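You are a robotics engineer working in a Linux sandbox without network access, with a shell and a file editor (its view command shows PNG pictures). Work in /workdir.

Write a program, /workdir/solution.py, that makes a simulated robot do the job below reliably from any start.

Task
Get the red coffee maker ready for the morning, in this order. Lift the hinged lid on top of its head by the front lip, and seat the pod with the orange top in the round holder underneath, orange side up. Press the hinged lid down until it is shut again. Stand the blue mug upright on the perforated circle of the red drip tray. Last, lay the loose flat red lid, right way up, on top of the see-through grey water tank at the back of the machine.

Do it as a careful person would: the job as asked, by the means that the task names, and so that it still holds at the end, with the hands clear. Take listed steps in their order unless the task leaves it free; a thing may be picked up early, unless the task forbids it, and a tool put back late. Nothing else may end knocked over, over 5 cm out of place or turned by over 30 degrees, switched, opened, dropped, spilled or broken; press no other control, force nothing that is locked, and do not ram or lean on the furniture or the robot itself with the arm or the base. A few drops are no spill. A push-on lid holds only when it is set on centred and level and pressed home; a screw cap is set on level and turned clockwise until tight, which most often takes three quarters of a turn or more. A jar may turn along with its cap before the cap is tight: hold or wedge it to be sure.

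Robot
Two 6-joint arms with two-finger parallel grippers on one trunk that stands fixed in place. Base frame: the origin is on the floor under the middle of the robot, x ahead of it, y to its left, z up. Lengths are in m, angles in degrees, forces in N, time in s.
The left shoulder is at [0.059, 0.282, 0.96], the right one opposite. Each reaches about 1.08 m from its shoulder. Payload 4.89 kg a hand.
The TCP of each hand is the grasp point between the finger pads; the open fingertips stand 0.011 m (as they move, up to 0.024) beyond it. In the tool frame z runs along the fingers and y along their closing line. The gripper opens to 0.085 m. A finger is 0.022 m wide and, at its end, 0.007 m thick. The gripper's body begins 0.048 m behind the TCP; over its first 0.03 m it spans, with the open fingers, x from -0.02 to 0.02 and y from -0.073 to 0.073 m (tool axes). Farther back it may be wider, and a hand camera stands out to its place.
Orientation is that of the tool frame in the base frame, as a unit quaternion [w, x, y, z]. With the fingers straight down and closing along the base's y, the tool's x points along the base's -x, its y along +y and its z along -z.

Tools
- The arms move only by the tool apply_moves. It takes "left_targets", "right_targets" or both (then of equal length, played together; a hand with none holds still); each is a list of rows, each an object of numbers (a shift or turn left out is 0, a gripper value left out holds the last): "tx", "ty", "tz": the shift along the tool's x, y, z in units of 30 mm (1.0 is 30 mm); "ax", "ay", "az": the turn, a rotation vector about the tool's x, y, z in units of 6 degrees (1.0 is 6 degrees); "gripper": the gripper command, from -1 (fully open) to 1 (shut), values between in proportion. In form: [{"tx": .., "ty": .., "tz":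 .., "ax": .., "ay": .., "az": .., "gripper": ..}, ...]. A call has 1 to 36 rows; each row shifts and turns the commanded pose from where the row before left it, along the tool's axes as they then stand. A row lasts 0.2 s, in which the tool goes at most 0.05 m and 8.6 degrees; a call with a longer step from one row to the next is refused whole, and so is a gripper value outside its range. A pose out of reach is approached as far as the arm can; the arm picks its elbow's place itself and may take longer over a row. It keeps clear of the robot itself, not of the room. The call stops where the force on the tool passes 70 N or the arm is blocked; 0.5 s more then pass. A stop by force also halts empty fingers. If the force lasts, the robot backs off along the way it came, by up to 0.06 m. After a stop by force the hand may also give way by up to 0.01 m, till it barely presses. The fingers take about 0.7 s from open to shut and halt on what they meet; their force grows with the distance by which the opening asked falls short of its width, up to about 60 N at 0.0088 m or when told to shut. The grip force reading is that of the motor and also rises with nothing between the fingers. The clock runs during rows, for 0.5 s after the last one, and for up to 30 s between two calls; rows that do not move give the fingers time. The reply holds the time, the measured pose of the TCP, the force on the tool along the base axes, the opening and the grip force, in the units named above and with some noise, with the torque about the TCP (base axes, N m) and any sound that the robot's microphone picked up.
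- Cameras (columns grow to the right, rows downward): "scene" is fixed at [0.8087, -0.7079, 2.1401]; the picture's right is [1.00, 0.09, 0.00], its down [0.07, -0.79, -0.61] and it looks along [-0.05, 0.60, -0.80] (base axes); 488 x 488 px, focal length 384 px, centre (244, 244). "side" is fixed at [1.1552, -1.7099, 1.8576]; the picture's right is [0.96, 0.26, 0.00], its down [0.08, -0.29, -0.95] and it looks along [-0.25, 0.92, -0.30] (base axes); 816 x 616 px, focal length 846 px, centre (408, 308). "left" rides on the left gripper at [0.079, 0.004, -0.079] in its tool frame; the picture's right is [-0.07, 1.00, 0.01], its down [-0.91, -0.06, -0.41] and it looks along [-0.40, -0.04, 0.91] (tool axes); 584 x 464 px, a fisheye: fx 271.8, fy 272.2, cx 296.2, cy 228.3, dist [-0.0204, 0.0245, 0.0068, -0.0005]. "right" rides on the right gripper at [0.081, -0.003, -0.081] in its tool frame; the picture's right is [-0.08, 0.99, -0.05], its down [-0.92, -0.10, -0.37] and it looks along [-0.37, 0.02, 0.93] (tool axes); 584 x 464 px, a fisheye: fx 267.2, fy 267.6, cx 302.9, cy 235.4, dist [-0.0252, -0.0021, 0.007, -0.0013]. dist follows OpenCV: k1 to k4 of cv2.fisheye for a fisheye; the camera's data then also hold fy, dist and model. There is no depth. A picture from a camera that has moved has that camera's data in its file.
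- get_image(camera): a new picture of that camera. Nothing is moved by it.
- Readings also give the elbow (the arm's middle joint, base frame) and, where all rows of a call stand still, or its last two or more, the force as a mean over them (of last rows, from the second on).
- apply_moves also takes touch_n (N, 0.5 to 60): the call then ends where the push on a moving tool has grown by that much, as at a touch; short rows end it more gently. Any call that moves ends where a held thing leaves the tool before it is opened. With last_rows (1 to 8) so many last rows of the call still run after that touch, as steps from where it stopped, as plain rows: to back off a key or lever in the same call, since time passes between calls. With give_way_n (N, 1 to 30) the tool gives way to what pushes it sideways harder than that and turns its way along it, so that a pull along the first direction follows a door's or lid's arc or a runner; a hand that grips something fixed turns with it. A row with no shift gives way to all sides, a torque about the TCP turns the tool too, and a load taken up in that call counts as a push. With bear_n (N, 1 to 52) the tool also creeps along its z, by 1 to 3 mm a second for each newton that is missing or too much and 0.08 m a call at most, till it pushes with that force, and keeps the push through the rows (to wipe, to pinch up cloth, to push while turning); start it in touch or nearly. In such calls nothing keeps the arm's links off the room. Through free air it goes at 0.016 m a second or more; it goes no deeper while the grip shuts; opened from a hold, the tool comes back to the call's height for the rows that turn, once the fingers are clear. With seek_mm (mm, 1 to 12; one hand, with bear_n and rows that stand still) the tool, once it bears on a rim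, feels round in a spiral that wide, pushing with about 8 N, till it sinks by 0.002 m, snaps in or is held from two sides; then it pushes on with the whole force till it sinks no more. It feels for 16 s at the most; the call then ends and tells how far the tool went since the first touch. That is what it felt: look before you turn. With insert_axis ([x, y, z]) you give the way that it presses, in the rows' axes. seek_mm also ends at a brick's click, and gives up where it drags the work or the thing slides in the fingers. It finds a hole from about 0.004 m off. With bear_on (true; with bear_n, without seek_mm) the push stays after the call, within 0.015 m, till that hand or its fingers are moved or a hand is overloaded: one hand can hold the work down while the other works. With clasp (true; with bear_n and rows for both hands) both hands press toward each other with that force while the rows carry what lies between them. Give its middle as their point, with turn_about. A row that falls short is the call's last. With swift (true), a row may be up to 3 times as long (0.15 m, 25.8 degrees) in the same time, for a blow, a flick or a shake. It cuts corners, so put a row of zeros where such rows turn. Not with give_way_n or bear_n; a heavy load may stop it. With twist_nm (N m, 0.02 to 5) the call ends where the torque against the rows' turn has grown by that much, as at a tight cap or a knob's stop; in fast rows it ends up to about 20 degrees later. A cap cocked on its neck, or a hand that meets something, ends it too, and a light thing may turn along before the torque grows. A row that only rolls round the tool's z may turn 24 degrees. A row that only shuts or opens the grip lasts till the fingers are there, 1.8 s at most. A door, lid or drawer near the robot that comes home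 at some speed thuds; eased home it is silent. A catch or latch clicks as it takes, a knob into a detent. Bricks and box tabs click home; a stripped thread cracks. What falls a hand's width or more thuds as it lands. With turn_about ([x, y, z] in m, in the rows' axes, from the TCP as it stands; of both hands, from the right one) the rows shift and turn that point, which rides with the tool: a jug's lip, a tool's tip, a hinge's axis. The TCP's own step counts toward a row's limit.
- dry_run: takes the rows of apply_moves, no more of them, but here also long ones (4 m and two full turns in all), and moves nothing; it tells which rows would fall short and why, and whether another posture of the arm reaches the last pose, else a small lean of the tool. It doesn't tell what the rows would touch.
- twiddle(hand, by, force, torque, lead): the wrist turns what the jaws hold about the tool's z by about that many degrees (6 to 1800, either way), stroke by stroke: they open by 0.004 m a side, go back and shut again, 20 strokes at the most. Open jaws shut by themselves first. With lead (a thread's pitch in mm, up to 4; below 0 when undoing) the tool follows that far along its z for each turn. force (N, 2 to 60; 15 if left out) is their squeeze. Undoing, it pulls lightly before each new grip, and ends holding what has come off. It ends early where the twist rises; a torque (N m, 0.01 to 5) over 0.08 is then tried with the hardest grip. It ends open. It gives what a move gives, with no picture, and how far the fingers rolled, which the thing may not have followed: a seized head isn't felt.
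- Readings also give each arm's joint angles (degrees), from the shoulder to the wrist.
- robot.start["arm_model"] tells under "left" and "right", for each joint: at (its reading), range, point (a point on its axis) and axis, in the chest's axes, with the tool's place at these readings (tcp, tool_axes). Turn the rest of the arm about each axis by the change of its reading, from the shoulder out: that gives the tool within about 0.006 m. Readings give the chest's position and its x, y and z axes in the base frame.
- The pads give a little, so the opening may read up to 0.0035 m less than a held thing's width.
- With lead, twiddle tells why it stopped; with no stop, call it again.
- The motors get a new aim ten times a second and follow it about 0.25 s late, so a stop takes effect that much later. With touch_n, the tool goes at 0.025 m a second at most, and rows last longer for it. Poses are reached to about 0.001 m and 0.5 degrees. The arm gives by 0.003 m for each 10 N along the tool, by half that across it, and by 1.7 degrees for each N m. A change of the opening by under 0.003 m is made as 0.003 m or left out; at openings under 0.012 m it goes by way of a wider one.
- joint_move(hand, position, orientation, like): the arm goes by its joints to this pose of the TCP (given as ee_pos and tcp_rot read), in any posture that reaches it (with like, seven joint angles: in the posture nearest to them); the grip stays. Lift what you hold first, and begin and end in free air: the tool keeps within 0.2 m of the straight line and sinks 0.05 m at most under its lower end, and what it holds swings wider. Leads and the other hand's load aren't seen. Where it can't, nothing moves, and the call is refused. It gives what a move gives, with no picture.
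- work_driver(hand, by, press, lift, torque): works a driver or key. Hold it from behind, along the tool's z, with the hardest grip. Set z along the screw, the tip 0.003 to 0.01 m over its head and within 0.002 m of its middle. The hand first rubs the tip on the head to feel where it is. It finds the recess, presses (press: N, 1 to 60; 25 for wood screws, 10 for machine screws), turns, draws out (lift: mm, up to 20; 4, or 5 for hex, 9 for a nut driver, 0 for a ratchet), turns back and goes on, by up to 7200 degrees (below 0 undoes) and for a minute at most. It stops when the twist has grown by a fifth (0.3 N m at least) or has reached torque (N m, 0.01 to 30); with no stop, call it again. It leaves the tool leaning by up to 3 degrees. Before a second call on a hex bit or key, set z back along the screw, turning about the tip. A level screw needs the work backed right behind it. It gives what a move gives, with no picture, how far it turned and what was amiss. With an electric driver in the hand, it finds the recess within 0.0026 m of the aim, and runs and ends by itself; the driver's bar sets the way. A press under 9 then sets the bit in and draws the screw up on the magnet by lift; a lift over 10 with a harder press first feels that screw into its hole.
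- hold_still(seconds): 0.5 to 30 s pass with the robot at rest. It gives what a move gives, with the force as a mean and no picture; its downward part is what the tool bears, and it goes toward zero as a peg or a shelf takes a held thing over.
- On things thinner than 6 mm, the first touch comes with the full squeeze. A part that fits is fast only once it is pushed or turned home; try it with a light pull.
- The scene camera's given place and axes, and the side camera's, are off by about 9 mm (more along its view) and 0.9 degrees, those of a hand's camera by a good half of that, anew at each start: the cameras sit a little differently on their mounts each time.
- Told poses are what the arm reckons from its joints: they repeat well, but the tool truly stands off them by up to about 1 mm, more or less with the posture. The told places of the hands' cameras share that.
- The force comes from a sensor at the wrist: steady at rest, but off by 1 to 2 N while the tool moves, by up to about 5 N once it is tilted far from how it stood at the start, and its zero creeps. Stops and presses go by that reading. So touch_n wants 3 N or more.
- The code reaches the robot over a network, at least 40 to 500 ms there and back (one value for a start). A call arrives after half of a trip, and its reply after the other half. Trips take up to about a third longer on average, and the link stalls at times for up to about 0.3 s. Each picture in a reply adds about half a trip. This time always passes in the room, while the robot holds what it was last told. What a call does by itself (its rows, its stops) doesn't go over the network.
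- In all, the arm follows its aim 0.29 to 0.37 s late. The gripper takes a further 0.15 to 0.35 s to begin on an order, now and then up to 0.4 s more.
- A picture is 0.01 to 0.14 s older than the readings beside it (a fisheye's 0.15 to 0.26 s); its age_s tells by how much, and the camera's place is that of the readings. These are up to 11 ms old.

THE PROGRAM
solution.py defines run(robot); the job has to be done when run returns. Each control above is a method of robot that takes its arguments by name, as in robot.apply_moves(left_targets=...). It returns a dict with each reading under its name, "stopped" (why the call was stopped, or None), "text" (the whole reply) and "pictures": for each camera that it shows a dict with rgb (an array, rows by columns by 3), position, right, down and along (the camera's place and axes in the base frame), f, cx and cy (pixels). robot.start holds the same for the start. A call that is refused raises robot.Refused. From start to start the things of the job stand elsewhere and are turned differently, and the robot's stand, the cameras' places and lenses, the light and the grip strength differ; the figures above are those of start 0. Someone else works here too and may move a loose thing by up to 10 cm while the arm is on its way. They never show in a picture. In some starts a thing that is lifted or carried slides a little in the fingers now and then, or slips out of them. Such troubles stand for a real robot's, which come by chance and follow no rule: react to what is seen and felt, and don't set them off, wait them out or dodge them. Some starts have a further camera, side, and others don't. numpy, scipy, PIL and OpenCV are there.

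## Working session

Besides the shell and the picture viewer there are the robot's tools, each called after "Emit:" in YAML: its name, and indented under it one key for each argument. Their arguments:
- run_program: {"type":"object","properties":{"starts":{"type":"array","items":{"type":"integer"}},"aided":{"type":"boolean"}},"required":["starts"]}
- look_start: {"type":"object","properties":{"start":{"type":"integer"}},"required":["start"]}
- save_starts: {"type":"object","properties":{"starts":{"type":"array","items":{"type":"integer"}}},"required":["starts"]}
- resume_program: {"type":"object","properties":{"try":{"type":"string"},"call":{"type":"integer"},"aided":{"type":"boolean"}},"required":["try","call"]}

Start 0 reads:
t: 0.0
left_ee_pos: [0.5125, 0.282, 1.2292]
left_tcp_rot: [-0.001, 0.003, 1.0, 0.001]
left_ft_force: [0.0, 0.0, 0.0]
left_moment: [0.0, 0.0, 0.0]
left_finger_gap: 0.0853
left_gripper_force: 0.1
left_joint angles: [0.6, -3.8, 0.0, 80.9, 77.0, 90.1, 0.3]
left_elbow: [0.032, 0.4128, 1.3839]
right_ee_pos: [0.5126, -0.2819, 1.2296]
right_tcp_rot: [0.0, 0.0, 1.0, 0.0]
right_ft_force: [0.0, 0.0, 0.0]
right_moment: [0.0, 0.0, 0.0]
right_finger_gap: 0.0853
right_gripper_force: 0.0
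right_joint angles: [0.5, -3.8, 0.0, 80.9, 77.1, 90.0, 0.5]
right_elbow: [0.032, -0.413, 1.3841]
chest position: [0.0, -0.0, 0.9601]
chest axes: [[1.0, 0.0, 0.0], [0.0, 1.0, 0.0], [0.0, 0.0, 1.0]]
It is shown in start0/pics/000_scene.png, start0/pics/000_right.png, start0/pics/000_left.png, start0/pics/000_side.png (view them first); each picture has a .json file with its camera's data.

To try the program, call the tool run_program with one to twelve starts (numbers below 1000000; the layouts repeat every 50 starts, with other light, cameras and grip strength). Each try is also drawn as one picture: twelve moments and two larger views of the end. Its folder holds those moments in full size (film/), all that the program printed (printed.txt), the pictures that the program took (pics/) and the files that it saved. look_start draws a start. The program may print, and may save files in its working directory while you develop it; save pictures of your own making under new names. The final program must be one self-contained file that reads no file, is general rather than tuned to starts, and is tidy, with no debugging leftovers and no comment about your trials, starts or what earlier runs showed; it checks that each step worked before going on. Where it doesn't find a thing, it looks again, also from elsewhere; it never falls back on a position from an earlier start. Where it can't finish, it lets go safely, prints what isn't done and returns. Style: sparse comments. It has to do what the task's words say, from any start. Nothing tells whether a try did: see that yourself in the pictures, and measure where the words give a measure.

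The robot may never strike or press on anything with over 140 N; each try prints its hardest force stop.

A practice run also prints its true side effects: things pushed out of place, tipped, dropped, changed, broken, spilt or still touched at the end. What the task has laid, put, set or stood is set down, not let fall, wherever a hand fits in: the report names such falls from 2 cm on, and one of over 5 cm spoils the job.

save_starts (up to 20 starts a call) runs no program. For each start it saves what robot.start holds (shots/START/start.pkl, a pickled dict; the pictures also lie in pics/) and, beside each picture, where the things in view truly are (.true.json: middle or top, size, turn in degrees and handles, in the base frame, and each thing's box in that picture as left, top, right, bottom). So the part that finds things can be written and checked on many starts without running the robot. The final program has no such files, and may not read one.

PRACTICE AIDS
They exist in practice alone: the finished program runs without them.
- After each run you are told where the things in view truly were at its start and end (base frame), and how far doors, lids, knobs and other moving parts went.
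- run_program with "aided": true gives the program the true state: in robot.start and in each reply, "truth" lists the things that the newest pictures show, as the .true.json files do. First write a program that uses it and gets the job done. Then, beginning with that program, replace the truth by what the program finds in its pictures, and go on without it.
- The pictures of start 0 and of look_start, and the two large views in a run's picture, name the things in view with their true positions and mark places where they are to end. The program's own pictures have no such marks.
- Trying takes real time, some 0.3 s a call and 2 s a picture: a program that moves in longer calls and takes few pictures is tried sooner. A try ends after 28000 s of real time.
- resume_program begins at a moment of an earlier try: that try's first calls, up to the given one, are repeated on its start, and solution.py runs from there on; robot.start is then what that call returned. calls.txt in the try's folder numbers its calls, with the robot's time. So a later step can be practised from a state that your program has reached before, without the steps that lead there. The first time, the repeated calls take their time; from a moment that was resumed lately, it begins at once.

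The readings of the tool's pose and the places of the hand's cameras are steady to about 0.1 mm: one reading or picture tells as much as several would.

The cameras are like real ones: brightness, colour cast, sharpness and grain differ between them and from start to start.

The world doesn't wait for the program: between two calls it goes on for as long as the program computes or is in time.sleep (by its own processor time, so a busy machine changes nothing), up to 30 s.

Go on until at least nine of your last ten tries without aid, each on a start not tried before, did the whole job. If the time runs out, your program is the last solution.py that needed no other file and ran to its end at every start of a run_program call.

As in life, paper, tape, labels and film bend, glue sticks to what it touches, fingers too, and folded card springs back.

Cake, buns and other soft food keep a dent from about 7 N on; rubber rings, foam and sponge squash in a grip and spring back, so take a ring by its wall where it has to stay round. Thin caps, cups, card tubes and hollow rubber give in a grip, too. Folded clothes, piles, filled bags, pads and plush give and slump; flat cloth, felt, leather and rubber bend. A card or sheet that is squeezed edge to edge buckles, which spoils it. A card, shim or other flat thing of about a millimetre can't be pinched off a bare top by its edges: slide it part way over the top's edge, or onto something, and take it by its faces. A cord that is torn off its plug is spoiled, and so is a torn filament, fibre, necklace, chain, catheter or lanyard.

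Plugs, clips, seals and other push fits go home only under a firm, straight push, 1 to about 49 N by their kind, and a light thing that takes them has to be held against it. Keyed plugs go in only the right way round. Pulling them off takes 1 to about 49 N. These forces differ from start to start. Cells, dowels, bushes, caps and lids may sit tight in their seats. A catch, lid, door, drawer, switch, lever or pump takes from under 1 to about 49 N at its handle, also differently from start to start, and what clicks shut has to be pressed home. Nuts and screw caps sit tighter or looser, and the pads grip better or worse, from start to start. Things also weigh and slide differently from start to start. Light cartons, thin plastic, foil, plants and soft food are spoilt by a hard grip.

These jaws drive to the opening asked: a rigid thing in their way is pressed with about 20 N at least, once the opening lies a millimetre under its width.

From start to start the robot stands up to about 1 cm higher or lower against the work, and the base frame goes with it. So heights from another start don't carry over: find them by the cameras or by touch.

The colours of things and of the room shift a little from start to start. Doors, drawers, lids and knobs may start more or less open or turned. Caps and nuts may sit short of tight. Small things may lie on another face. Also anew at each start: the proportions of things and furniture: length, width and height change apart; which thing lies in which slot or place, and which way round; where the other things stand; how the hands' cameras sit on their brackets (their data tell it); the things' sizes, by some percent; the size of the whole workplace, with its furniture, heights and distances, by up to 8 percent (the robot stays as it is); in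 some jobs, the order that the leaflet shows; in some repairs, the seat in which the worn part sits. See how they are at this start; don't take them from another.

```bash
cd /workdir; ls -laR . | head -50; cat start0/pics/*.json; nproc; python3 -c "import cv2, scipy, numpy; print(cv2.__version__, scipy.__version__, numpy.__version__)"
```

```text
.:
total 16
drwxr-xr-x  4 agent agent 4096 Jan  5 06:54 .
drwxr-xr-x 22 root  root  4096 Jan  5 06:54 ..
drwxr-xr-x  2 agent agent 4096 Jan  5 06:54 pics
drwxr-xr-x  3 agent agent 4096 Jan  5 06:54 start0

./pics:
total 8
drwxr-xr-x 2 agent agent 4096 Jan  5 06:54 .
drwxr-xr-x 4 agent agent 4096 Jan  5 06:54 ..

./start0:
total 12
drwxr-xr-x 3 agent agent 4096 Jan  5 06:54 .
drwxr-xr-x 4 agent agent 4096 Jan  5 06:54 ..
drwxr-xr-x 2 agent agent 4096 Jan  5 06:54 pics

./start0/pics:
total 1732
drwxr-xr-x 2 agent agent   4096 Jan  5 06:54 .
drwxr-xr-x 3 agent agent   4096 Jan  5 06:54 ..
-rw-r--r-- 1 agent agent    275 Jan  1  1970 000_left.json
-rw-r--r-- 1 agent agent 370737 Jan  1  1970 000_left.png
-rw-r--r-- 1 agent agent    276 Jan  1  1970 000_right.json
-rw-r--r-- 1 agent agent 304649 Jan  1  1970 000_right.png
-rw-r--r-- 1 agent agent    198 Jan  1  1970 000_scene.json
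-rw-r--r-- 1 agent agent 360632 Jan  1  1970 000_scene.png
-rw-r--r-- 1 agent agent    197 Jan  1  1970 000_side.json
-rw-r--r-- 1 agent agent 703790 Jan  1  1970 000_side.png
{"position": [0.4341, 0.2855, 1.3084], "right": [0.075, 0.9972, -0.0108], "down": [0.9127, -0.0643, 0.4035], "along": [0.4016, -0.0401, -0.9149], "f": 271.8, "cx": 296.2, "cy": 228.3, "fy": 272.2, "dist": [-0.0204, 0.0245, 0.0068, -0.0005], "model": "fisheye", "age_s": 0.21}{"position": [0.4312, -0.2851, 1.3101], "right": [0.0832, 0.9951, 0.0537], "down": [0.9252, -0.0971, 0.3669], "along": [0.3703, 0.0191, -0.9287], "f": 267.2, "cx": 302.9, "cy": 235.4, "fy": 267.6, "dist": [-0.0252, -0.0021, 0.007, -0.0013], "model": "fisheye", "age_s": 0.182}{"position": [0.8087, -0.7079, 2.1401], "right": [0.9963, 0.0857, 0.0], "down": [0.0682, -0.7928, -0.6056], "along": [-0.0519, 0.6034, -0.7957], "f": 383.6, "cx": 244.0, "cy": 244.0, "age_s": 0.046}{"position": [1.1552, -1.7099, 1.8576], "right": [0.9648, 0.2628, 0.0], "down": [0.0795, -0.292, -0.9531], "along": [-0.2505, 0.9196, -0.3026], "f": 846.2, "cx": 408.0, "cy": 308.0, "age_s": 0.019}2
4.12.0 1.16.1 2.3.5
```

View /workdir/start0/pics/000_scene.png

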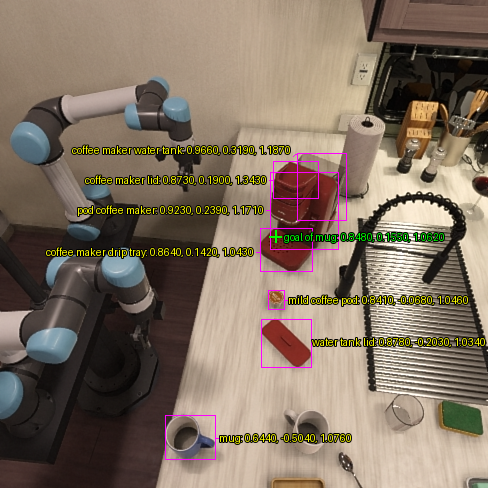

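View /workdir/start0/pics/000_side.png

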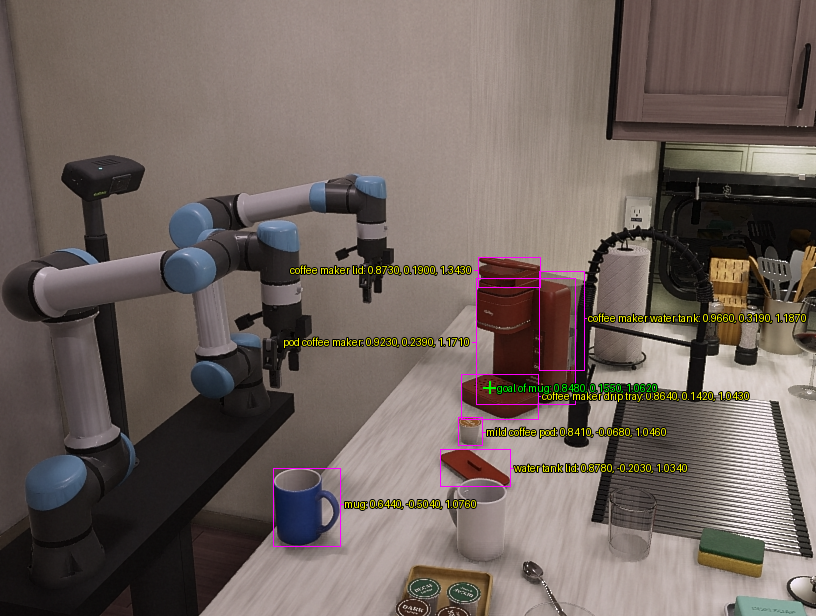

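View /workdir/start0/pics/000_left.png

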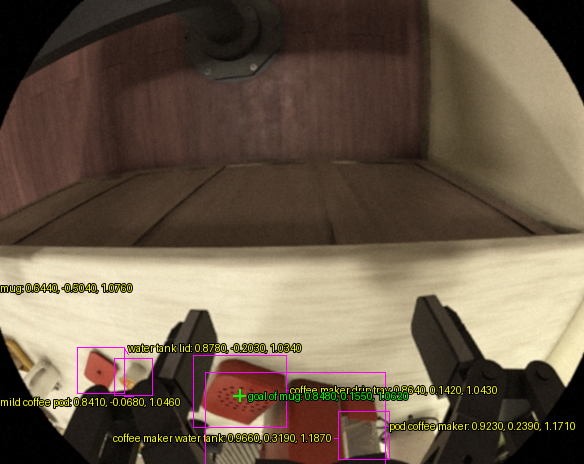

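View /workdir/start0/pics/000_right.png

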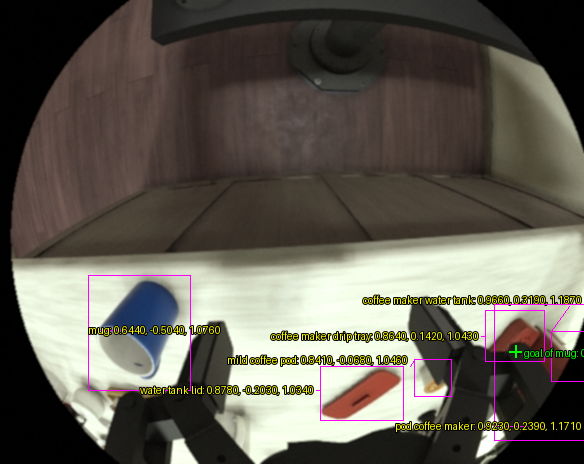

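Emit:
save_starts:
  starts: [0,1,2,3,4,5,6,7,8,9,10,11,12,13,14,15,16,17,18,19]

```text
shots/0: start.pkl, pics/000_scene.true.json, pics/000_right.true.json, pics/000_left.true.json, pics/000_side.true.json
shots/1: start.pkl, pics/000_scene.true.json, pics/000_right.true.json, pics/000_left.true.json, pics/000_side.true.json
shots/2: start.pkl, pics/000_scene.true.json, pics/000_right.true.json, pics/000_left.true.json, pics/000_side.true.json
shots/3: start.pkl, pics/000_scene.true.json, pics/000_right.true.json, pics/000_left.true.json, pics/000_side.true.json
shots/4: start.pkl, pics/000_scene.true.json, pics/000_right.true.json, pics/000_left.true.json, pics/000_side.true.json
shots/5: start.pkl, pics/000_scene.true.json, pics/000_right.true.json, pics/000_left.true.json, pics/000_side.true.json
shots/6: start.pkl, pics/000_scene.true.json, pics/000_right.true.json, pics/000_left.true.json, pics/000_side.true.json
shots/7: start.pkl, pics/000_scene.true.json, pics/000_right.true.json, pics/000_left.true.json, pics/000_side.true.json
shots/8: start.pkl, pics/000_scene.true.json, pics/000_right.true.json, pics/000_left.true.json, pics/000_side.true.json
shots/9: start.pkl, pics/000_scene.true.json, pics/000_right.true.json, pics/000_left.true.json, pics/000_side.true.json
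shots/10: start.pkl, pics/000_scene.true.json, pics/000_right.true.json, pics/000_left.true.json, pics/000_side.true.json
shots/11: start.pkl, pics/000_scene.true.json, pics/000_right.true.json, pics/000_left.true.json, pics/000_side.true.json
shots/12: start.pkl, pics/000_scene.true.json, pics/000_right.true.json, pics/000_left.true.json, pics/000_side.true.json
shots/13: start.pkl, pics/000_scene.true.json, pics/000_right.true.json, pics/000_left.true.json, pics/000_side.true.json
shots/14: start.pkl, pics/000_scene.true.json, pics/000_right.true.json, pics/000_left.true.json, pics/000_side.true.json
shots/15: start.pkl, pics/000_scene.true.json, pics/000_right.true.json, pics/000_left.true.json, pics/000_side.true.json
shots/16: start.pkl, pics/000_scene.true.json, pics/000_right.true.json, pics/000_left.true.json, pics/000_side.true.json
shots/17: start.pkl, pics/000_scene.true.json, pics/000_right.true.json, pics/000_left.true.json, pics/000_side.true.json
shots/18: start.pkl, pics/000_scene.true.json, pics/000_right.true.json, pics/000_left.true.json, pics/000_side.true.json
shots/19: start.pkl, pics/000_scene.true.json, pics/000_right.true.json, pics/000_left.true.json, pics/000_side.true.json
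```

```bash
cd /workdir; ls shots/0 shots/0/pics; cat shots/0/pics/000_scene.true.json; echo; python3 -c "
import pickle
s=pickle.load(open('shots/0/start.pkl','rb'))
for k,v in s.items():
    if k=='pictures':
        for c,p in v.items(): print(c,{a:(b if a!='rgb' else b.shape) for a,b in p.items()})
    else: print(k,':',v)
"
```

```text
shots/0:
pics
start.pkl

shots/0/pics:
000_left.json
000_left.png
000_left.true.json
000_right.json
000_right.png
000_right.true.json
000_scene.json
000_scene.png
000_scene.true.json
000_side.json
000_side.png
000_side.true.json
{"time_s": 0.0, "things": [{"name": "coffee maker lid", "centre": [0.873, 0.19, 1.343], "handles": [[0.843, 0.132, 1.374]], "moves": "turns", "axis": [-0.89, 0.46, 0.0], "pivot": [0.9, 0.242, 1.321], "now": -0.0, "shut_open": [0.0, 80.0], "box": [273, 161, 318, 198]}, {"name": "mild coffee pod", "centre": [0.841, -0.068, 1.046], "size": [0.049, 0.049, 0.046], "yaw": -44.0, "tilt": 0, "foot_top_z": [1.023, 1.069], "box": [268, 290, 284, 309]}, {"name": "mug", "centre": [0.644, -0.504, 1.076], "size": [0.121, 0.081, 0.107], "yaw": -8.0, "tilt": 0, "foot_top_z": [1.023, 1.13], "handles": [[0.699, -0.512, 1.085]], "box": [165, 415, 215, 459]}, {"name": "drip tray", "top": [0.848, 0.155, 1.062], "size": [0.125, 0.104], "yaw": -33.0}, {"name": "water tank lid", "centre": [0.878, -0.203, 1.034], "size": [0.166, 0.073, 0.023], "yaw": -44.0, "tilt": 0, "foot_top_z": [1.023, 1.046], "box": [261, 319, 311, 367]}, {"name": "coffee maker water tank", "centre": [0.966, 0.319, 1.187], "size": [0.162, 0.071, 0.214], "yaw": 153.0, "tilt": 0, "foot_top_z": [1.08, 1.294], "box": [297, 153, 346, 220]}, {"name": "pod coffee maker", "centre": [0.923, 0.239, 1.171], "size": [0.172, 0.271, 0.296], "yaw": -28.0, "tilt": 0, "foot_top_z":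 [1.023, 1.319], "box": [270, 172, 338, 249]}, {"name": "coffee maker drip tray", "centre": [0.864, 0.142, 1.043], "size": [0.165, 0.111, 0.039], "yaw": -33.0, "tilt": 0, "foot_top_z": [1.023, 1.062], "box": [260, 228, 312, 271]}]}
stopped : None
text : t: 0.0
left_ee_pos: [0.5125, 0.282, 1.2292]
left_tcp_rot: [-0.001, 0.003, 1.0, 0.001]
left_ft_force: [0.0, 0.0, 0.0]
left_moment: [0.0, 0.0, 0.0]
left_finger_gap: 0.0853
left_gripper_force: 0.1
left_joint angles: [0.6, -3.8, 0.0, 80.9, 77.0, 90.1, 0.3]
left_elbow: [0.032, 0.4128, 1.3839]
right_ee_pos: [0.5126, -0.2819, 1.2296]
right_tcp_rot: [0.0, 0.0, 1.0, 0.0]
right_ft_force: [0.0, 0.0, 0.0]
right_moment: [0.0, 0.0, 0.0]
right_finger_gap: 0.0853
right_gripper_force: 0.0
right_joint angles: [0.5, -3.8, 0.0, 80.9, 77.1, 90.0, 0.5]
right_elbow: [0.032, -0.413, 1.3841]
chest position: [0.0, -0.0, 0.9601]
chest axes: [[1.0, 0.0, 0.0], [0.0, 1.0, 0.0], [0.0, 0.0, 1.0]]
t : 0.0
left_ee_pos : [0.5125, 0.282, 1.2292]
left_tcp_rot : [-0.001, 0.003, 1.0, 0.001]
left_ft_force : [0.0, 0.0, 0.0]
left_moment : [0.0, 0.0, 0.0]
left_finger_gap : 0.0853
left_gripper_force : 0.1
left_joint angles : [0.6, -3.8, 0.0, 80.9, 77.0, 90.1, 0.3]
left_elbow : [0.032, 0.4128, 1.3839]
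right_ee_pos : [0.5126, -0.2819, 1.2296]
right_tcp_rot : [0.0, 0.0, 1.0, 0.0]
right_ft_force : [0.0, 0.0, 0.0]
right_moment : [0.0, 0.0, 0.0]
right_finger_gap : 0.0853
right_gripper_force : 0.0
right_joint angles : [0.5, -3.8, 0.0, 80.9, 77.1, 90.0, 0.5]
right_elbow : [0.032, -0.413, 1.3841]
chest position : [0.0, -0.0, 0.9601]
chest axes : [[1.0, 0.0, 0.0], [0.0, 1.0, 0.0], [0.0, 0.0, 1.0]]
scene {'position': array([ 0.8087, -0.7079,  2.1401]), 'right': array([0.9963, 0.0857, 0.    ]), 'down': array([ 0.0682, -0.7928, -0.6056]), 'along': array([-0.0519,  0.6034, -0.7957]), 'f': 383.6, 'cx': 244.0, 'cy': 244.0, 'age_s': 0.046, 'rgb': (488, 488, 3)}
right {'position': array([ 0.4312, -0.2851,  1.3101]), 'right': array([0.0832, 0.9951, 0.0537]), 'down': array([ 0.9252, -0.0971,  0.3669]), 'along': array([ 0.3703,  0.0191, -0.9287]), 'f': 267.2, 'cx': 302.9, 'cy': 235.4, 'fy': 267.6, 'dist': array([-0.0252, -0.0021,  0.007 , -0.0013]), 'model': 'fisheye', 'age_s': 0.182, 'rgb': (464, 584, 3)}
left {'position': array([0.4341, 0.2855, 1.3084]), 'right': array([ 0.075 ,  0.9972, -0.0108]), 'down': array([ 0.9127, -0.0643,  0.4035]), 'along': array([ 0.4016, -0.0401, -0.9149]), 'f': 271.8, 'cx': 296.2, 'cy': 228.3, 'fy': 272.2, 'dist': array([-0.0204,  0.0245,  0.0068, -0.0005]), 'model': 'fisheye', 'age_s': 0.21, 'rgb': (464, 584, 3)}
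side {'position': array([ 1.1552, -1.7099,  1.8576]), 'right': array([0.9648, 0.2628, 0.    ]), 'down': array([ 0.0795, -0.292 , -0.9531]), 'along': array([-0.2505,  0.9196, -0.3026]), 'f': 846.2, 'cx': 408.0, 'cy': 308.0, 'age_s': 0.019, 'rgb': (616, 816, 3)}
arm_model : {'left': {'at': [0.59, -3.76, 0.0, 80.88, 77.03, 90.13, 0.29], 'range': [[-170.0, 170.0], [-95.0, 112.0], [0.0, 0.0], [2.0, 164.0], [-66.0, 273.0], [-170.0, 170.0], [-175.0, 175.0]], 'point': [[0.06, 0.42, 0.0], [0.0586, 0.282, 0.0], [0.0586, 0.282, 0.0], [0.032, 0.4133, 0.4241], [0.4142, 0.4093, 0.5115], [0.4128, 0.2823, 0.5115], [0.5127, 0.2815, 0.4113]], 'axis': [[0.0, 0.0, -1.0], [0.0104, 0.9999, 0.0], [0.0, 0.0, 0.0], [0.0104, 0.9999, 0.0], [-0.0104, -0.9999, 0.0], [0.9999, -0.0104, -0.0016], [0.0015, -0.0023, 1.0]], 'slides': [False, False, False, False, False, False, False], 'tcp': [0.5125, 0.2819, 0.2693], 'tool_axes': [[-1.0, 0.0054, 0.0016], [0.0054, 1.0, 0.0023], [-0.0015, 0.0023, -1.0]]}, 'right': {'at': [0.54, -3.82, 0.0, 80.9, 77.12, 90.01, 0.5], 'range': [[-170.0, 170.0], [-95.0, 112.0], [0.0, 0.0], [2.0, 164.0], [-66.0, 273.0], [-170.0, 170.0], [-175.0, 175.0]], 'point': [[0.06, -0.42, 0.0], [0.0587, -0.282, 0.0], [0.0587, -0.282, 0.0], [0.0316, -0.4133, 0.4241], [0.4137, -0.4097, 0.5117], [0.4125, -0.2827, 0.5117], [0.5126, -0.2817, 0.4118]], 'axis': [[0.0, 0.0, 1.0], [-0.0094, 1.0, 0.0], [0.0, 0.0, 0.0], [-0.0094, 1.0, 0.0], [0.0094, -1.0, 0.0], [-1.0, -0.0094, -0.0007], [0.0007, -0.0001, -1.0]], 'slides': [False, False, False, False, False, False, False], 'tcp': [0.5127, -0.2818, 0.2697], 'tool_axes': [[-1.0, -0.0006, -0.0007], [-0.0006, 1.0, -0.0001], [0.0007, -0.0001, -1.0]]}}
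```

Emit:
save_starts:
  starts: [20,21,22,23,24,25,26,27,28,29]

```text
shots/20: start.pkl, pics/000_scene.true.json, pics/000_right.true.json, pics/000_left.true.json, pics/000_side.true.json
shots/21: start.pkl, pics/000_scene.true.json, pics/000_right.true.json, pics/000_left.true.json, pics/000_side.true.json
shots/22: start.pkl, pics/000_scene.true.json, pics/000_right.true.json, pics/000_left.true.json, pics/000_side.true.json
shots/23: start.pkl, pics/000_scene.true.json, pics/000_right.true.json, pics/000_left.true.json, pics/000_side.true.json
shots/24: start.pkl, pics/000_scene.true.json, pics/000_right.true.json, pics/000_left.true.json, pics/000_side.true.json
shots/25: start.pkl, pics/000_scene.true.json, pics/000_right.true.json, pics/000_left.true.json, pics/000_side.true.json
shots/26: start.pkl, pics/000_scene.true.json, pics/000_right.true.json, pics/000_left.true.json, pics/000_side.true.json
shots/27: start.pkl, pics/000_scene.true.json, pics/000_right.true.json, pics/000_left.true.json, pics/000_side.true.json
shots/28: start.pkl, pics/000_scene.true.json, pics/000_right.true.json, pics/000_left.true.json, pics/000_side.true.json
shots/29: start.pkl, pics/000_scene.true.json, pics/000_right.true.json, pics/000_left.true.json, pics/000_side.true.json
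```

```bash
cd /workdir; mkdir -p dev; cat > dev/summ.py <<'E'
import pickle,json,glob,numpy as np,os
def truth(s):
    T={}
    for f in glob.glob(f'/workdir/shots/{s}/pics/*.true.json'):
        for t in json.load(open(f))['things']: T[t['name']]=t
    return T
if __name__=='__main__':
  for s in range(50):
    if not os.path.exists(f'shots/{s}'): continue
    T=truth(s); st=pickle.load(open(f'shots/{s}/start.pkl','rb'))
    print('==',s,list(st['pictures']),st['left_ee_pos'],st['pictures']['scene']['position'],st['pictures']['scene']['f'],st['pictures']['scene']['rgb'].shape,st['pictures']['left']['rgb'].shape,st['pictures']['left']['f'])
    for k,t in T.items():
        print('   ',k,{a:b for a,b in t.items() if a not in('name','box','tilt','moves')}, t.get('tilt') or '')
E
python3 dev/summ.py | head -130
```

```text
== 0 ['scene', 'right', 'left', 'side'] [0.5125, 0.282, 1.2292] [ 0.8087 -0.7079  2.1401] 383.6 (488, 488, 3) (464, 584, 3) 271.8
    coffee maker lid {'centre': [0.873, 0.19, 1.343], 'handles': [[0.843, 0.132, 1.374]], 'axis': [-0.89, 0.46, 0.0], 'pivot': [0.9, 0.242, 1.321], 'now': -0.0, 'shut_open': [0.0, 80.0]} 
    mild coffee pod {'centre': [0.841, -0.068, 1.046], 'size': [0.049, 0.049, 0.046], 'yaw': -44.0, 'foot_top_z': [1.023, 1.069]} 
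    mug {'centre': [0.644, -0.504, 1.076], 'size': [0.121, 0.081, 0.107], 'yaw': -8.0, 'foot_top_z': [1.023, 1.13], 'handles': [[0.699, -0.512, 1.085]]} 
    drip tray {'top': [0.848, 0.155, 1.062], 'size': [0.125, 0.104], 'yaw': -33.0} 
    water tank lid {'centre': [0.878, -0.203, 1.034], 'size': [0.166, 0.073, 0.023], 'yaw': -44.0, 'foot_top_z': [1.023, 1.046]} 
    coffee maker water tank {'centre': [0.966, 0.319, 1.187], 'size': [0.162, 0.071, 0.214], 'yaw': 153.0, 'foot_top_z': [1.08, 1.294]} 
    pod coffee maker {'centre': [0.923, 0.239, 1.171], 'size': [0.172, 0.271, 0.296], 'yaw': -28.0, 'foot_top_z': [1.023, 1.319]} 
    coffee maker drip tray {'centre': [0.864, 0.142, 1.043], 'size': [0.165, 0.111, 0.039], 'yaw': -33.0, 'foot_top_z': [1.023, 1.062]} 
== 1 ['scene', 'right', 'left', 'side'] [0.2926, 0.2549, 1.4425] [ 0.8978 -0.7204  1.9236] 395.1 (488, 488, 3) (464, 584, 3) 254.2
    coffee maker lid {'centre': [0.8, 0.362, 1.223], 'handles': [[0.779, 0.301, 1.253]], 'axis': [-0.94, 0.33, 0.0], 'pivot': [0.819, 0.417, 1.2], 'now': -0.0, 'shut_open': [0.0, 80.0]} 
    mild coffee pod {'centre': [0.698, 0.029, 0.928], 'size': [0.049, 0.049, 0.046], 'yaw': -19.0, 'foot_top_z': [0.905, 0.951]} 
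    pod holder {'top': [0.794, 0.346, 1.16], 'size': [0.053, 0.053], 'yaw': -19.0} 
    mug {'centre': [0.713, -0.389, 0.952], 'size': [0.12, 0.081, 0.094], 'yaw': -152.0, 'foot_top_z': [0.905, 0.999], 'handles': [[0.664, -0.415, 0.96]]} 
    drip tray {'top': [0.786, 0.32, 0.939], 'size': [0.124, 0.103], 'yaw': -14.0} 
    water tank lid {'centre': [0.88, -0.013, 0.916], 'size': [0.164, 0.072, 0.023], 'yaw': -114.0, 'foot_top_z': [0.905, 0.928]} 
    coffee maker water tank {'centre': [0.873, 0.506, 1.068], 'size': [0.16, 0.07, 0.212], 'yaw': 161.0, 'foot_top_z': [0.962, 1.174]} 
== 2 ['scene', 'right', 'left', 'side'] [0.3504, 0.3201, 1.3493] [ 0.4198 -0.3193  1.9142] 445.0 (488, 488, 3) (464, 584, 3) 274.7
    coffee maker lid {'centre': [0.813, 0.37, 1.11], 'handles': [[0.794, 0.314, 1.138]], 'axis': [-0.95, 0.32, 0.0], 'pivot': [0.83, 0.421, 1.09], 'now': -0.0, 'shut_open': [0.0, 80.0]} 
    mild coffee pod {'centre': [0.715, 0.119, 0.838], 'size': [0.045, 0.045, 0.042], 'yaw': -123.0, 'foot_top_z': [0.817, 0.859]} 
    pod holder {'top': [0.808, 0.355, 1.052], 'size': [0.049, 0.049], 'yaw': -19.0} 
    mug {'centre': [0.778, -0.162, 0.86], 'size': [0.11, 0.074, 0.085], 'yaw': -70.0, 'foot_top_z': [0.817, 0.902], 'handles': [[0.795, -0.21, 0.867]]} 
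    drip tray {'top': [0.797, 0.34, 0.848], 'size': [0.114, 0.095], 'yaw': -31.0} 
    water tank lid {'centre': [0.853, 0.061, 0.828], 'size': [0.152, 0.067, 0.021], 'yaw': 180.0, 'foot_top_z': [0.817, 0.838]} 
    coffee maker water tank {'centre': [0.879, 0.504, 0.967], 'size': [0.148, 0.065, 0.195], 'yaw': 161.0, 'foot_top_z': [0.87, 1.065]} 
== 3 ['scene', 'right', 'left', 'side'] [0.3586, 0.1484, 1.4338] [ 0.3565 -0.1957  2.2048] 519.5 (488, 488, 3) (464, 584, 3) 247.8
    coffee maker lid {'centre': [0.865, 0.152, 1.221], 'handles': [[0.834, 0.1, 1.249]], 'axis': [-0.86, 0.52, 0.0], 'pivot': [0.894, 0.199, 1.2], 'now': -0.0, 'shut_open': [0.0, 80.0]} 
    mild coffee pod {'centre': [0.772, -0.064, 0.944], 'size': [0.046, 0.046, 0.043], 'yaw': -103.0, 'foot_top_z': [0.923, 0.965]} 
    pod holder {'top': [0.857, 0.138, 1.162], 'size': [0.049, 0.049], 'yaw': -31.0} 
    mug {'centre': [0.606, -0.477, 0.97], 'size': [0.112, 0.076, 0.096], 'yaw': 37.0, 'foot_top_z': [0.923, 1.018], 'handles': [[0.647, -0.446, 0.978]]} 
    drip tray {'top': [0.843, 0.116, 0.957], 'size': [0.116, 0.097], 'yaw': -28.0} 
    water tank lid {'centre': [0.864, -0.128, 0.933], 'size': [0.154, 0.068, 0.021], 'yaw': 71.0, 'foot_top_z': [0.923, 0.944]} 
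    coffee maker water tank {'centre': [0.96, 0.27, 1.075], 'size': [0.15, 0.066, 0.199], 'yaw': 149.0, 'foot_top_z': [0.976, 1.175]} 
== 4 ['scene', 'right', 'left', 'side'] [0.212, 0.742, 1.2295] [ 0.9439 -0.2002  2.2582] 547.1 (488, 488, 3) (464, 584, 3) 278.1
    coffee maker lid {'centre': [0.447, 0.767, 1.39], 'handles': [[0.466, 0.703, 1.422]], 'axis': [-0.96, -0.28, 0.0], 'pivot': [0.43, 0.826, 1.367], 'now': -0.0, 'shut_open': [0.0, 80.0]} 
    mild coffee pod {'centre': [0.537, 0.496, 1.083], 'size': [0.051, 0.051, 0.047], 'yaw': 16.0, 'foot_top_z': [1.059, 1.107]} 
    mug {'centre': [0.632, 0.336, 1.114], 'size': [0.125, 0.084, 0.11], 'yaw': -100.0, 'foot_top_z': [1.059, 1.169], 'handles': [[0.622, 0.279, 1.124]]} 
    drip tray {'top': [0.463, 0.72, 1.099], 'size': [0.129, 0.108], 'yaw': 24.0} 
    water tank lid {'centre': [0.733, 0.502, 1.071], 'size': [0.171, 0.075, 0.024], 'yaw': -123.0, 'foot_top_z': [1.059, 1.083]} 
    coffee maker water tank {'centre': [0.421, 0.934, 1.229], 'size': [0.167, 0.073, 0.221], 'yaw': -163.0, 'foot_top_z': [1.119, 1.34]} 
    pod coffee maker {'centre': [0.449, 0.84, 1.212], 'size': [0.178, 0.28, 0.306], 'yaw': 16.0, 'foot_top_z': [1.059, 1.366]} 
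    coffee maker drip tray {'centre': [0.484, 0.726, 1.08], 'size': [0.17, 0.114, 0.04], 'yaw': 24.0, 'foot_top_z': [1.059, 1.1]} 
    eight ounce brew button {'centre': [0.516, 0.815, 1.228], 'handles': [[0.517, 0.813, 1.228]], 'axis': [-0.28, 0.96, 0.0], 'now': -0.0, 'shut_open': [0.0, 0.002]} 
    six ounce brew button {'centre': [0.516, 0.815, 1.193], 'handles': [[0.517, 0.813, 1.193]], 'axis': [-0.28, 0.96, 0.0], 'now': -0.0, 'shut_open': [0.0, 0.002]} 
    coffee maker power button {'centre': [0.516, 0.815, 1.154], 'handles': [[0.517, 0.813, 1.154]], 'axis': [-0.28, 0.96, 0.0], 'now': -0.0, 'shut_open': [0.0, 0.002]} 
    coffee maker plug {'centre': [0.431, 1.017, 1.081], 'size': [0.03, 0.034, 0.044], 'yaw': -52.0, 'foot_top_z': [1.05, 1.111]} 53
    coffee maker cord {'centre': [0.44, 1.009, 1.069], 'corners': [[0.441, 1.034, 1.064], [0.408, 0.988, 1.077], [0.458, 0.989, 1.081], [0.459, 1.038, 1.068]], 'top_z': 1.083} 
    paper towel roll {'centre': [0.357, 1.157, 1.23], 'size': [0.128, 0.125, 0.299], 'yaw': 84.0, 'foot_top_z': [1.08, 1.379]} 
== 5 ['scene', 'right', 'left', 'side'] [0.3604, 0.1442, 1.4238] [ 0.6205 -0.3309  2.1141] 487.2 (488, 488, 3) (464, 584, 3) 248.2
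    coffee maker lid {'centre': [0.888, 0.088, 1.213], 'handles': [[0.857, 0.037, 1.24]], 'axis': [-0.85, 0.53, 0.0], 'pivot': [0.916, 0.133, 1.192], 'now': -0.0, 'shut_open': [0.0, 80.0]} 
    mild coffee pod {'centre': [0.724, -0.184, 0.942], 'size': [0.045, 0.045, 0.042], 'yaw': 180.0, 'foot_top_z': [0.921, 0.963]} 
    pod holder {'top': [0.88, 0.074, 1.155], 'size': [0.048, 0.048], 'yaw': -32.0} 
    mug {'centre': [0.657, -0.291, 0.969], 'size': [0.11, 0.074, 0.096], 'yaw': -142.0, 'foot_top_z': [0.921, 1.017], 'handles': [[0.616, -0.322, 0.977]]} 
    drip tray {'top': [0.86, 0.056, 0.956], 'size': [0.114, 0.095], 'yaw': -23.0} 
    water tank lid {'centre': [0.861, -0.241, 0.931], 'size': [0.151, 0.067, 0.021], 'yaw': -4.0, 'foot_top_z': [0.921, 0.942]} 
    coffee maker water tank {'centre': [0.982, 0.202, 1.071], 'size': [0.147, 0.065, 0.195], 'yaw': 148.0, 'foot_top_z': [0.973, 1.168]} 
== 6 ['scene', 'right', 'left', 'side'] [0.5131, 0.2816, 1.2297] [0.3802 0.0526 2.1948] 505.5 (488, 488, 3) (464, 584, 3) 263.0
    coffee maker lid {'centre': [0.817, 0.336, 1.294], 'handles': [[0.797, 0.272, 1.325]], 'axis': [-0.95, 0.31, 0.0], 'pivot': [0.836, 0.393, 1.271], 'now': -0.0, 'shut_open': [0.0, 80.0]} 
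    mild coffee pod {'centre': [0.684, -0.025, 0.989], 'size': [0.05, 0.05, 0.047], 'yaw': 131.0, 'foot_top_z': [0.966, 1.013]} 
    pod holder {'top': [0.812, 0.319, 1.229], 'size': [0.055, 0.055], 'yaw': -18.0} 
    mug {'centre': [0.784, -0.245, 1.016], 'size': [0.122, 0.082, 0.1], 'yaw': 125.0, 'foot_top_z': [0.966, 1.066], 'handles': [[0.752, -0.199, 1.024]]} 
    drip tray {'top': [0.798, 0.277, 1.004], 'size': [0.123, 0.099], 'yaw': -1.0} 
    water tank lid {'centre': [0.894, -0.008, 0.978], 'size': [0.17, 0.075, 0.024], 'yaw': 171.0, 'foot_top_z': [0.966, 0.989]} 
    coffee maker water tank {'centre': [0.889, 0.486, 1.134], 'size': [0.166, 0.073, 0.219], 'yaw': 162.0, 'foot_top_z': [1.025, 1.244]} 
    pod coffee maker {'centre': [0.859, 0.394, 1.118], 'size': [0.176, 0.278, 0.304], 'yaw': -18.0, 'foot_top_z': [0.966, 1.269]} 
    coffee maker drip tray {'centre': [0.818, 0.275, 0.985], 'size': [0.161, 0.105, 0.039], 'yaw': -1.0, 'foot_top_z': [0.966, 1.005]} 
    eight ounce brew button {'centre': [0.901, 0.335, 1.133], 'handles': [[0.9, 0.334, 1.133]], 'axis': [0.31, 0.95, 0.0], 'now': -0.0, 'shut_open': [0.0, 0.002]} 
    six ounce brew button {'centre': [0.901, 0.335, 1.098], 'handles': [[0.9, 0.334, 1.098]], 'axis': [0.31, 0.95, 0.0], 'now': -0.0, 'shut_open': [0.0, 0.002]} 
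    coffee maker power button {'centre': [0.901, 0.335, 1.06], 'handles': [[0.9, 0.334, 1.06]], 'axis': [0.31, 0.95, 0.0], 'now': -0.0, 'shut_open': [0.0, 0.002]} 
== 7 ['scene', 'right', 'left', 'side'] [0.3467, 0.1749, 1.3093] [ 0.5798 -0.7613  1.8269] 391.4 (488, 488, 3) (464, 584, 3) 273.1
    coffee maker lid {'centre': [0.835, 0.196, 1.099], 'handles': [[0.809, 0.141, 1.126]], 'axis': [-0.91, 0.42, 0.0], 'pivot': [0.857, 0.244, 1.078], 'now': -0.0, 'shut_open': [0.0, 80.0]} 
    mild coffee pod {'centre': [0.724, 0.017, 0.827], 'size': [0.045, 0.045, 0.042], 'yaw': 120.0, 'foot_top_z': [0.806, 0.848]} 
    mug {'centre': [0.714, -0.435, 0.848], 'size': [0.11, 0.074, 0.084], 'yaw': -123.0, 'foot_top_z': [0.806, 0.89], 'handles': [[0.686, -0.478, 0.855]]} 
    drip tray {'top': [0.817, 0.154, 0.836], 'size': [0.114, 0.095], 'yaw': -43.0} 
    water tank lid {'centre': [0.856, -0.102, 0.816], 'size': [0.152, 0.067, 0.021], 'yaw': -22.0, 'foot_top_z': [0.806, 0.827]} 
    coffee maker water tank {'centre': [0.915, 0.321, 0.956], 'size': [0.148, 0.065, 0.196], 'yaw': 155.0, 'foot_top_z': [0.858, 1.054]} 
== 8 ['scene', 'right', 'left', 'side'] [0.3426, 0.1825, 1.4204] [ 0.3219 -0.1279  2.1572] 536.4 (488, 488, 3) (464, 584, 3) 255.1
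    coffee maker lid {'centre': [0.847, 0.264, 1.208], 'handles': [[0.823, 0.209, 1.235]], 'axis': [-0.91, 0.4, 0.0], 'pivot': [0.869, 0.314, 1.187], 'now': -0.0, 'shut_open': [0.0, 80.0]} 
    mild coffee pod {'centre': [0.688, 0.067, 0.933], 'size': [0.045, 0.045, 0.042], 'yaw': -76.0, 'foot_top_z': [0.911, 0.954]} 
    pod holder {'top': [0.841, 0.249, 1.149], 'size': [0.049, 0.049], 'yaw': -24.0} 
    mug {'centre': [0.812, -0.363, 0.959], 'size': [0.112, 0.075, 0.095], 'yaw': -97.0, 'foot_top_z': [0.911, 1.006], 'handles': [[0.806, -0.414, 0.967]]} 
    drip tray {'top': [0.819, 0.225, 0.946], 'size': [0.116, 0.096], 'yaw': -11.0} 
    water tank lid {'centre': [0.866, -0.034, 0.922], 'size': [0.153, 0.068, 0.021], 'yaw': 52.0, 'foot_top_z': [0.911, 0.933]} 
    coffee maker water tank {'centre': [0.926, 0.392, 1.063], 'size': [0.149, 0.066, 0.198], 'yaw': 156.0, 'foot_top_z': [0.964, 1.162]} 
== 9 ['scene', 'right', 'left', 'side'] [0.513, 0.282, 1.2295] [ 0.5168 -0.01    2.2748] 493.0 (488, 488, 3) (464, 584, 3) 256.8
    coffee maker lid {'centre': [0.873, 0.272, 1.296], 'handles': [[0.845, 0.213, 1.326]], 'axis': [-0.9, 0.43, 0.0], 'pivot': [0.898, 0.324, 1.274], 'now': -0.0, 'shut_open': [0.0, 80.0]} 
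    mild coffee pod {'centre': [0.755, -0.023, 1.001], 'size': [0.049, 0.049, 0.046], 'yaw': -85.0, 'foot_top_z': [0.978, 1.023]} 
    pod holder {'top': [0.866, 0.256, 1.233], 'size': [0.053, 0.053], 'yaw': -25.0} 
    mug {'centre': [0.681, -0.405, 1.029], 'size': [0.12, 0.081, 0.102], 'yaw': -167.0, 'foot_top_z': [0.978, 1.08], 'handles': [[0.627, -0.417, 1.037]]} 
    drip tray {'top': [0.849, 0.218, 1.015], 'size': [0.124, 0.104], 'yaw': -6.0} 
    water tank lid {'centre': [0.897, -0.14, 0.989], 'size': [0.165, 0.073, 0.023], 'yaw': -66.0, 'foot_top_z': [0.978, 1.001]} 
    coffee maker water tank {'centre': [0.961, 0.407, 1.141], 'size': [0.161, 0.071, 0.213], 'yaw': 155.0, 'foot_top_z': [1.035, 1.247]} 
    pod coffee maker {'centre': [0.921, 0.323, 1.125], 'size': [0.171, 0.269, 0.295], 'yaw': -25.0, 'foot_top_z': [0.978, 1.272]} 
    coffee maker drip tray {'centre': [0.87, 0.213, 0.997], 'size': [0.164, 0.11, 0.038], 'yaw': -6.0, 'foot_top_z': [0.978, 1.015]} 
    eight ounce brew button {'centre': [0.953, 0.261, 1.14], 'handles': [[0.952, 0.26, 1.14]], 'axis': [0.43, 0.9, 0.0], 'now': -0.0, 'shut_open': [0.0, 0.002]} 
== 10 ['scene', 'right', 'left', 'side'] [0.5129, 0.2821, 1.2294] [ 0.874  -0.3344  2.1763] 508.2 (488, 488, 3) (464, 584, 3) 260.1
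    coffee maker lid {'centre': [0.808, 0.163, 1.295], 'handles': [[0.777, 0.105, 1.326]], 'axis': [-0.88, 0.47, 0.0], 'pivot': [0.837, 0.216, 1.272], 'now': -0.0, 'shut_open': [0.0, 80.0]} 
    mild coffee pod {'centre': [0.745, -0.093, 0.992], 'size': [0.05, 0.05, 0.047], 'yaw': -27.0, 'foot_top_z': [0.968, 1.015]} 
    mug {'centre': [0.56, -0.291, 1.019], 'size': [0.124, 0.084, 0.102], 'yaw': -7.0, 'foot_top_z': [0.968, 1.07], 'handles': [[0.618, -0.297, 1.028]]} 
    drip tray {'top': [0.782, 0.115, 1.003], 'size': [0.13, 0.101], 'yaw': -43.0} 
    water tank lid {'centre': [0.826, -0.244, 0.98], 'size': [0.169, 0.075, 0.023], 'yaw': -29.0, 'foot_top_z': [0.968, 0.992]} 
    coffee maker water tank {'centre': [0.905, 0.298, 1.136], 'size': [0.165, 0.072, 0.218], 'yaw': 152.0, 'foot_top_z': [1.027, 1.245]} 
    pod coffee maker {'centre': [0.86, 0.213, 1.12], 'size': [0.176, 0.276, 0.302], 'yaw': -28.0, 'foot_top_z': [0.968, 1.271]} 
    eight ounce brew button {'centre': [0.89, 0.149, 1.134], 'handles': [[0.889, 0.147, 1.134]], 'axis': [0.47, 0.88, 0.0], 'now': -0.0, 'shut_open': [0.0, 0.002]} 
    coffee maker drip tray {'centre': [0.796, 0.099, 0.986], 'size': [0.171, 0.107, 0.035], 'yaw': -43.0, 'foot_top_z': [0.968, 1.003]} 
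    six ounce brew button {'centre': [0.89, 0.149, 1.1], 'handles': [[0.889, 0.147, 1.1]], 'axis': [0.47, 0.88, 0.0], 'now': -0.0, 'shut_open': [0.0, 0.002]} 
    coffee maker power button {'centre': [0.89, 0.149, 1.062], 'handles': [[0.889, 0.147, 1.062]], 'axis': [0.47, 0.88, 0.0], 'now': -0.0, 'shut_open': [0.0, 0.002]} 
== 11 ['scene', 'right', 'left', 'side'] [0.3415, 0.3291, 1.4161] [ 0.8129 -0.222   2.1322] 482.2 (488, 488, 3) (464, 584, 3) 256.5
    coffee maker lid {'centre': [0.817, 0.363, 1.203], 'handles': [[0.797, 0.305, 1.231]], 'axis': [-0.94, 0.33, 0.0], 'pivot': [0.835, 0.414, 1.182], 'now': -0.0, 'shut_open': [0.0, 80.0]} 
    mild coffee pod {'centre': [0.746, 0.02, 0.926], 'size': [0.046, 0.046, 0.043], 'yaw': -104.0, 'foot_top_z': [0.905, 0.948]} 
    mug {'centre': [0.704, -0.249, 0.952], 'size': [0.113, 0.076, 0.095], 'yaw': -166.0, 'foot_top_z': [0.905, 1.0], 'handles': [[0.653, -0.262, 0.96]]} 
    drip tray {'top': [0.81, 0.323, 0.939], 'size': [0.117, 0.097], 'yaw': -36.0} 
    water tank lid {'centre': [0.867, 0.011, 0.916], 'size': [0.154, 0.068, 0.021], 'yaw': -5.0, 'foot_top_z': [0.905, 0.926]} 
    coffee maker water tank {'centre': [0.886, 0.498, 1.058], 'size': [0.151, 0.066, 0.199], 'yaw': 161.0, 'foot_top_z': [0.958, 1.157]} 
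== 12 ['scene', 'right', 'left', 'side'] [0.5124, 0.282, 1.2295] [ 0.5269 -1.0813  2.2168] 478.5 (488, 488, 3) (464, 584, 3) 272.8
    coffee maker lid {'centre': [0.755, -0.405, 1.331], 'handles': [[0.695, -0.429, 1.361]], 'axis': [-0.37, 0.93, 0.0], 'pivot': [0.809, -0.383, 1.309], 'now': -0.0, 'shut_open': [0.0, 80.0]} 
    mild coffee pod {'centre': [0.517, -0.451, 1.037], 'size': [0.048, 0.048, 0.045], 'yaw': -134.0, 'foot_top_z': [1.015, 1.06]} 
    pod holder {'top': [0.739, -0.411, 1.269], 'size': [0.053, 0.053], 'yaw': -68.0} 
    mug {'centre': [0.382, -0.921, 1.064], 'size': [0.112, 0.075, 0.099], 'yaw': 107.0, 'foot_top_z': [1.015, 1.114], 'handles': [[0.367, -0.872, 1.073]]} 
    drip tray {'top': [0.707, -0.416, 1.053], 'size': [0.124, 0.103], 'yaw': -58.0} 
    water tank lid {'centre': [0.537, -0.64, 1.026], 'size': [0.164, 0.072, 0.023], 'yaw': 110.0, 'foot_top_z': [1.015, 1.037]} 
    coffee maker water tank {'centre': [0.911, -0.365, 1.177], 'size': [0.16, 0.07, 0.211], 'yaw': 112.0, 'foot_top_z': [1.071, 1.282]} 
    decaf coffee pod {'centre': [0.264, -1.095, 1.043], 'size': [0.048, 0.048, 0.045], 'yaw': 109.0, 'foot_top_z': [1.02, 1.065]} 
    pod tray {'centre': [0.245, -1.072, 1.025], 'size': [0.131, 0.194, 0.021], 'yaw': -51.0, 'foot_top_z': [1.015, 1.036]} 
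    dark coffee pod {'centre': [0.232, -1.132, 1.043], 'size': [0.048, 0.048, 0.045], 'yaw': 77.0, 'foot_top_z': [1.02, 1.065]} 
== 13 ['scene', 'right', 'left', 'side'] [0.3518, 0.1651, 1.4244] [ 0.699  -0.4427  2.19  ] 412.2 (488, 488, 3) (464, 584, 3) 255.7
    coffee maker lid {'centre': [0.846, 0.225, 1.206], 'handles': [[0.819, 0.166, 1.236]], 'axis': [-0.91, 0.41, 0.0], 'pivot': [0.869, 0.278, 1.184], 'now': -0.0, 'shut_open': [0.0, 80.0]} 
    mild coffee pod {'centre': [0.729, -0.071, 0.914], 'size': [0.048, 0.048, 0.045], 'yaw': -84.0, 'foot_top_z': [0.891, 0.937]} 
    mug {'centre': [0.657, -0.492, 0.938], 'size': [0.119, 0.08, 0.092], 'yaw': -13.0, 'foot_top_z': [0.891, 0.984], 'handles': [[0.711, -0.504, 0.945]]} 
    drip tray {'top': [0.828, 0.177, 0.925], 'size': [0.123, 0.103], 'yaw': -12.0} Traceback (most recent call last):
  File "/workdir/dev/summ.py", line 13, in <module>
    print('   ',k,{a:b for a,b in t.items() if a not in('name','box','tilt','moves')}, t.get('tilt') or '')
    ~~~~~^^^^^^^^^^^^^^^^^^^^^^^^^^^^^^^^^^^^^^^^^^^^^^^^^^^^^^^^^^^^^^^^^^^^^^^^^^^^^^^^^^^^^^^^^^^^^^^^^^
BrokenPipeError: [Errno 32] Broken pipe
```

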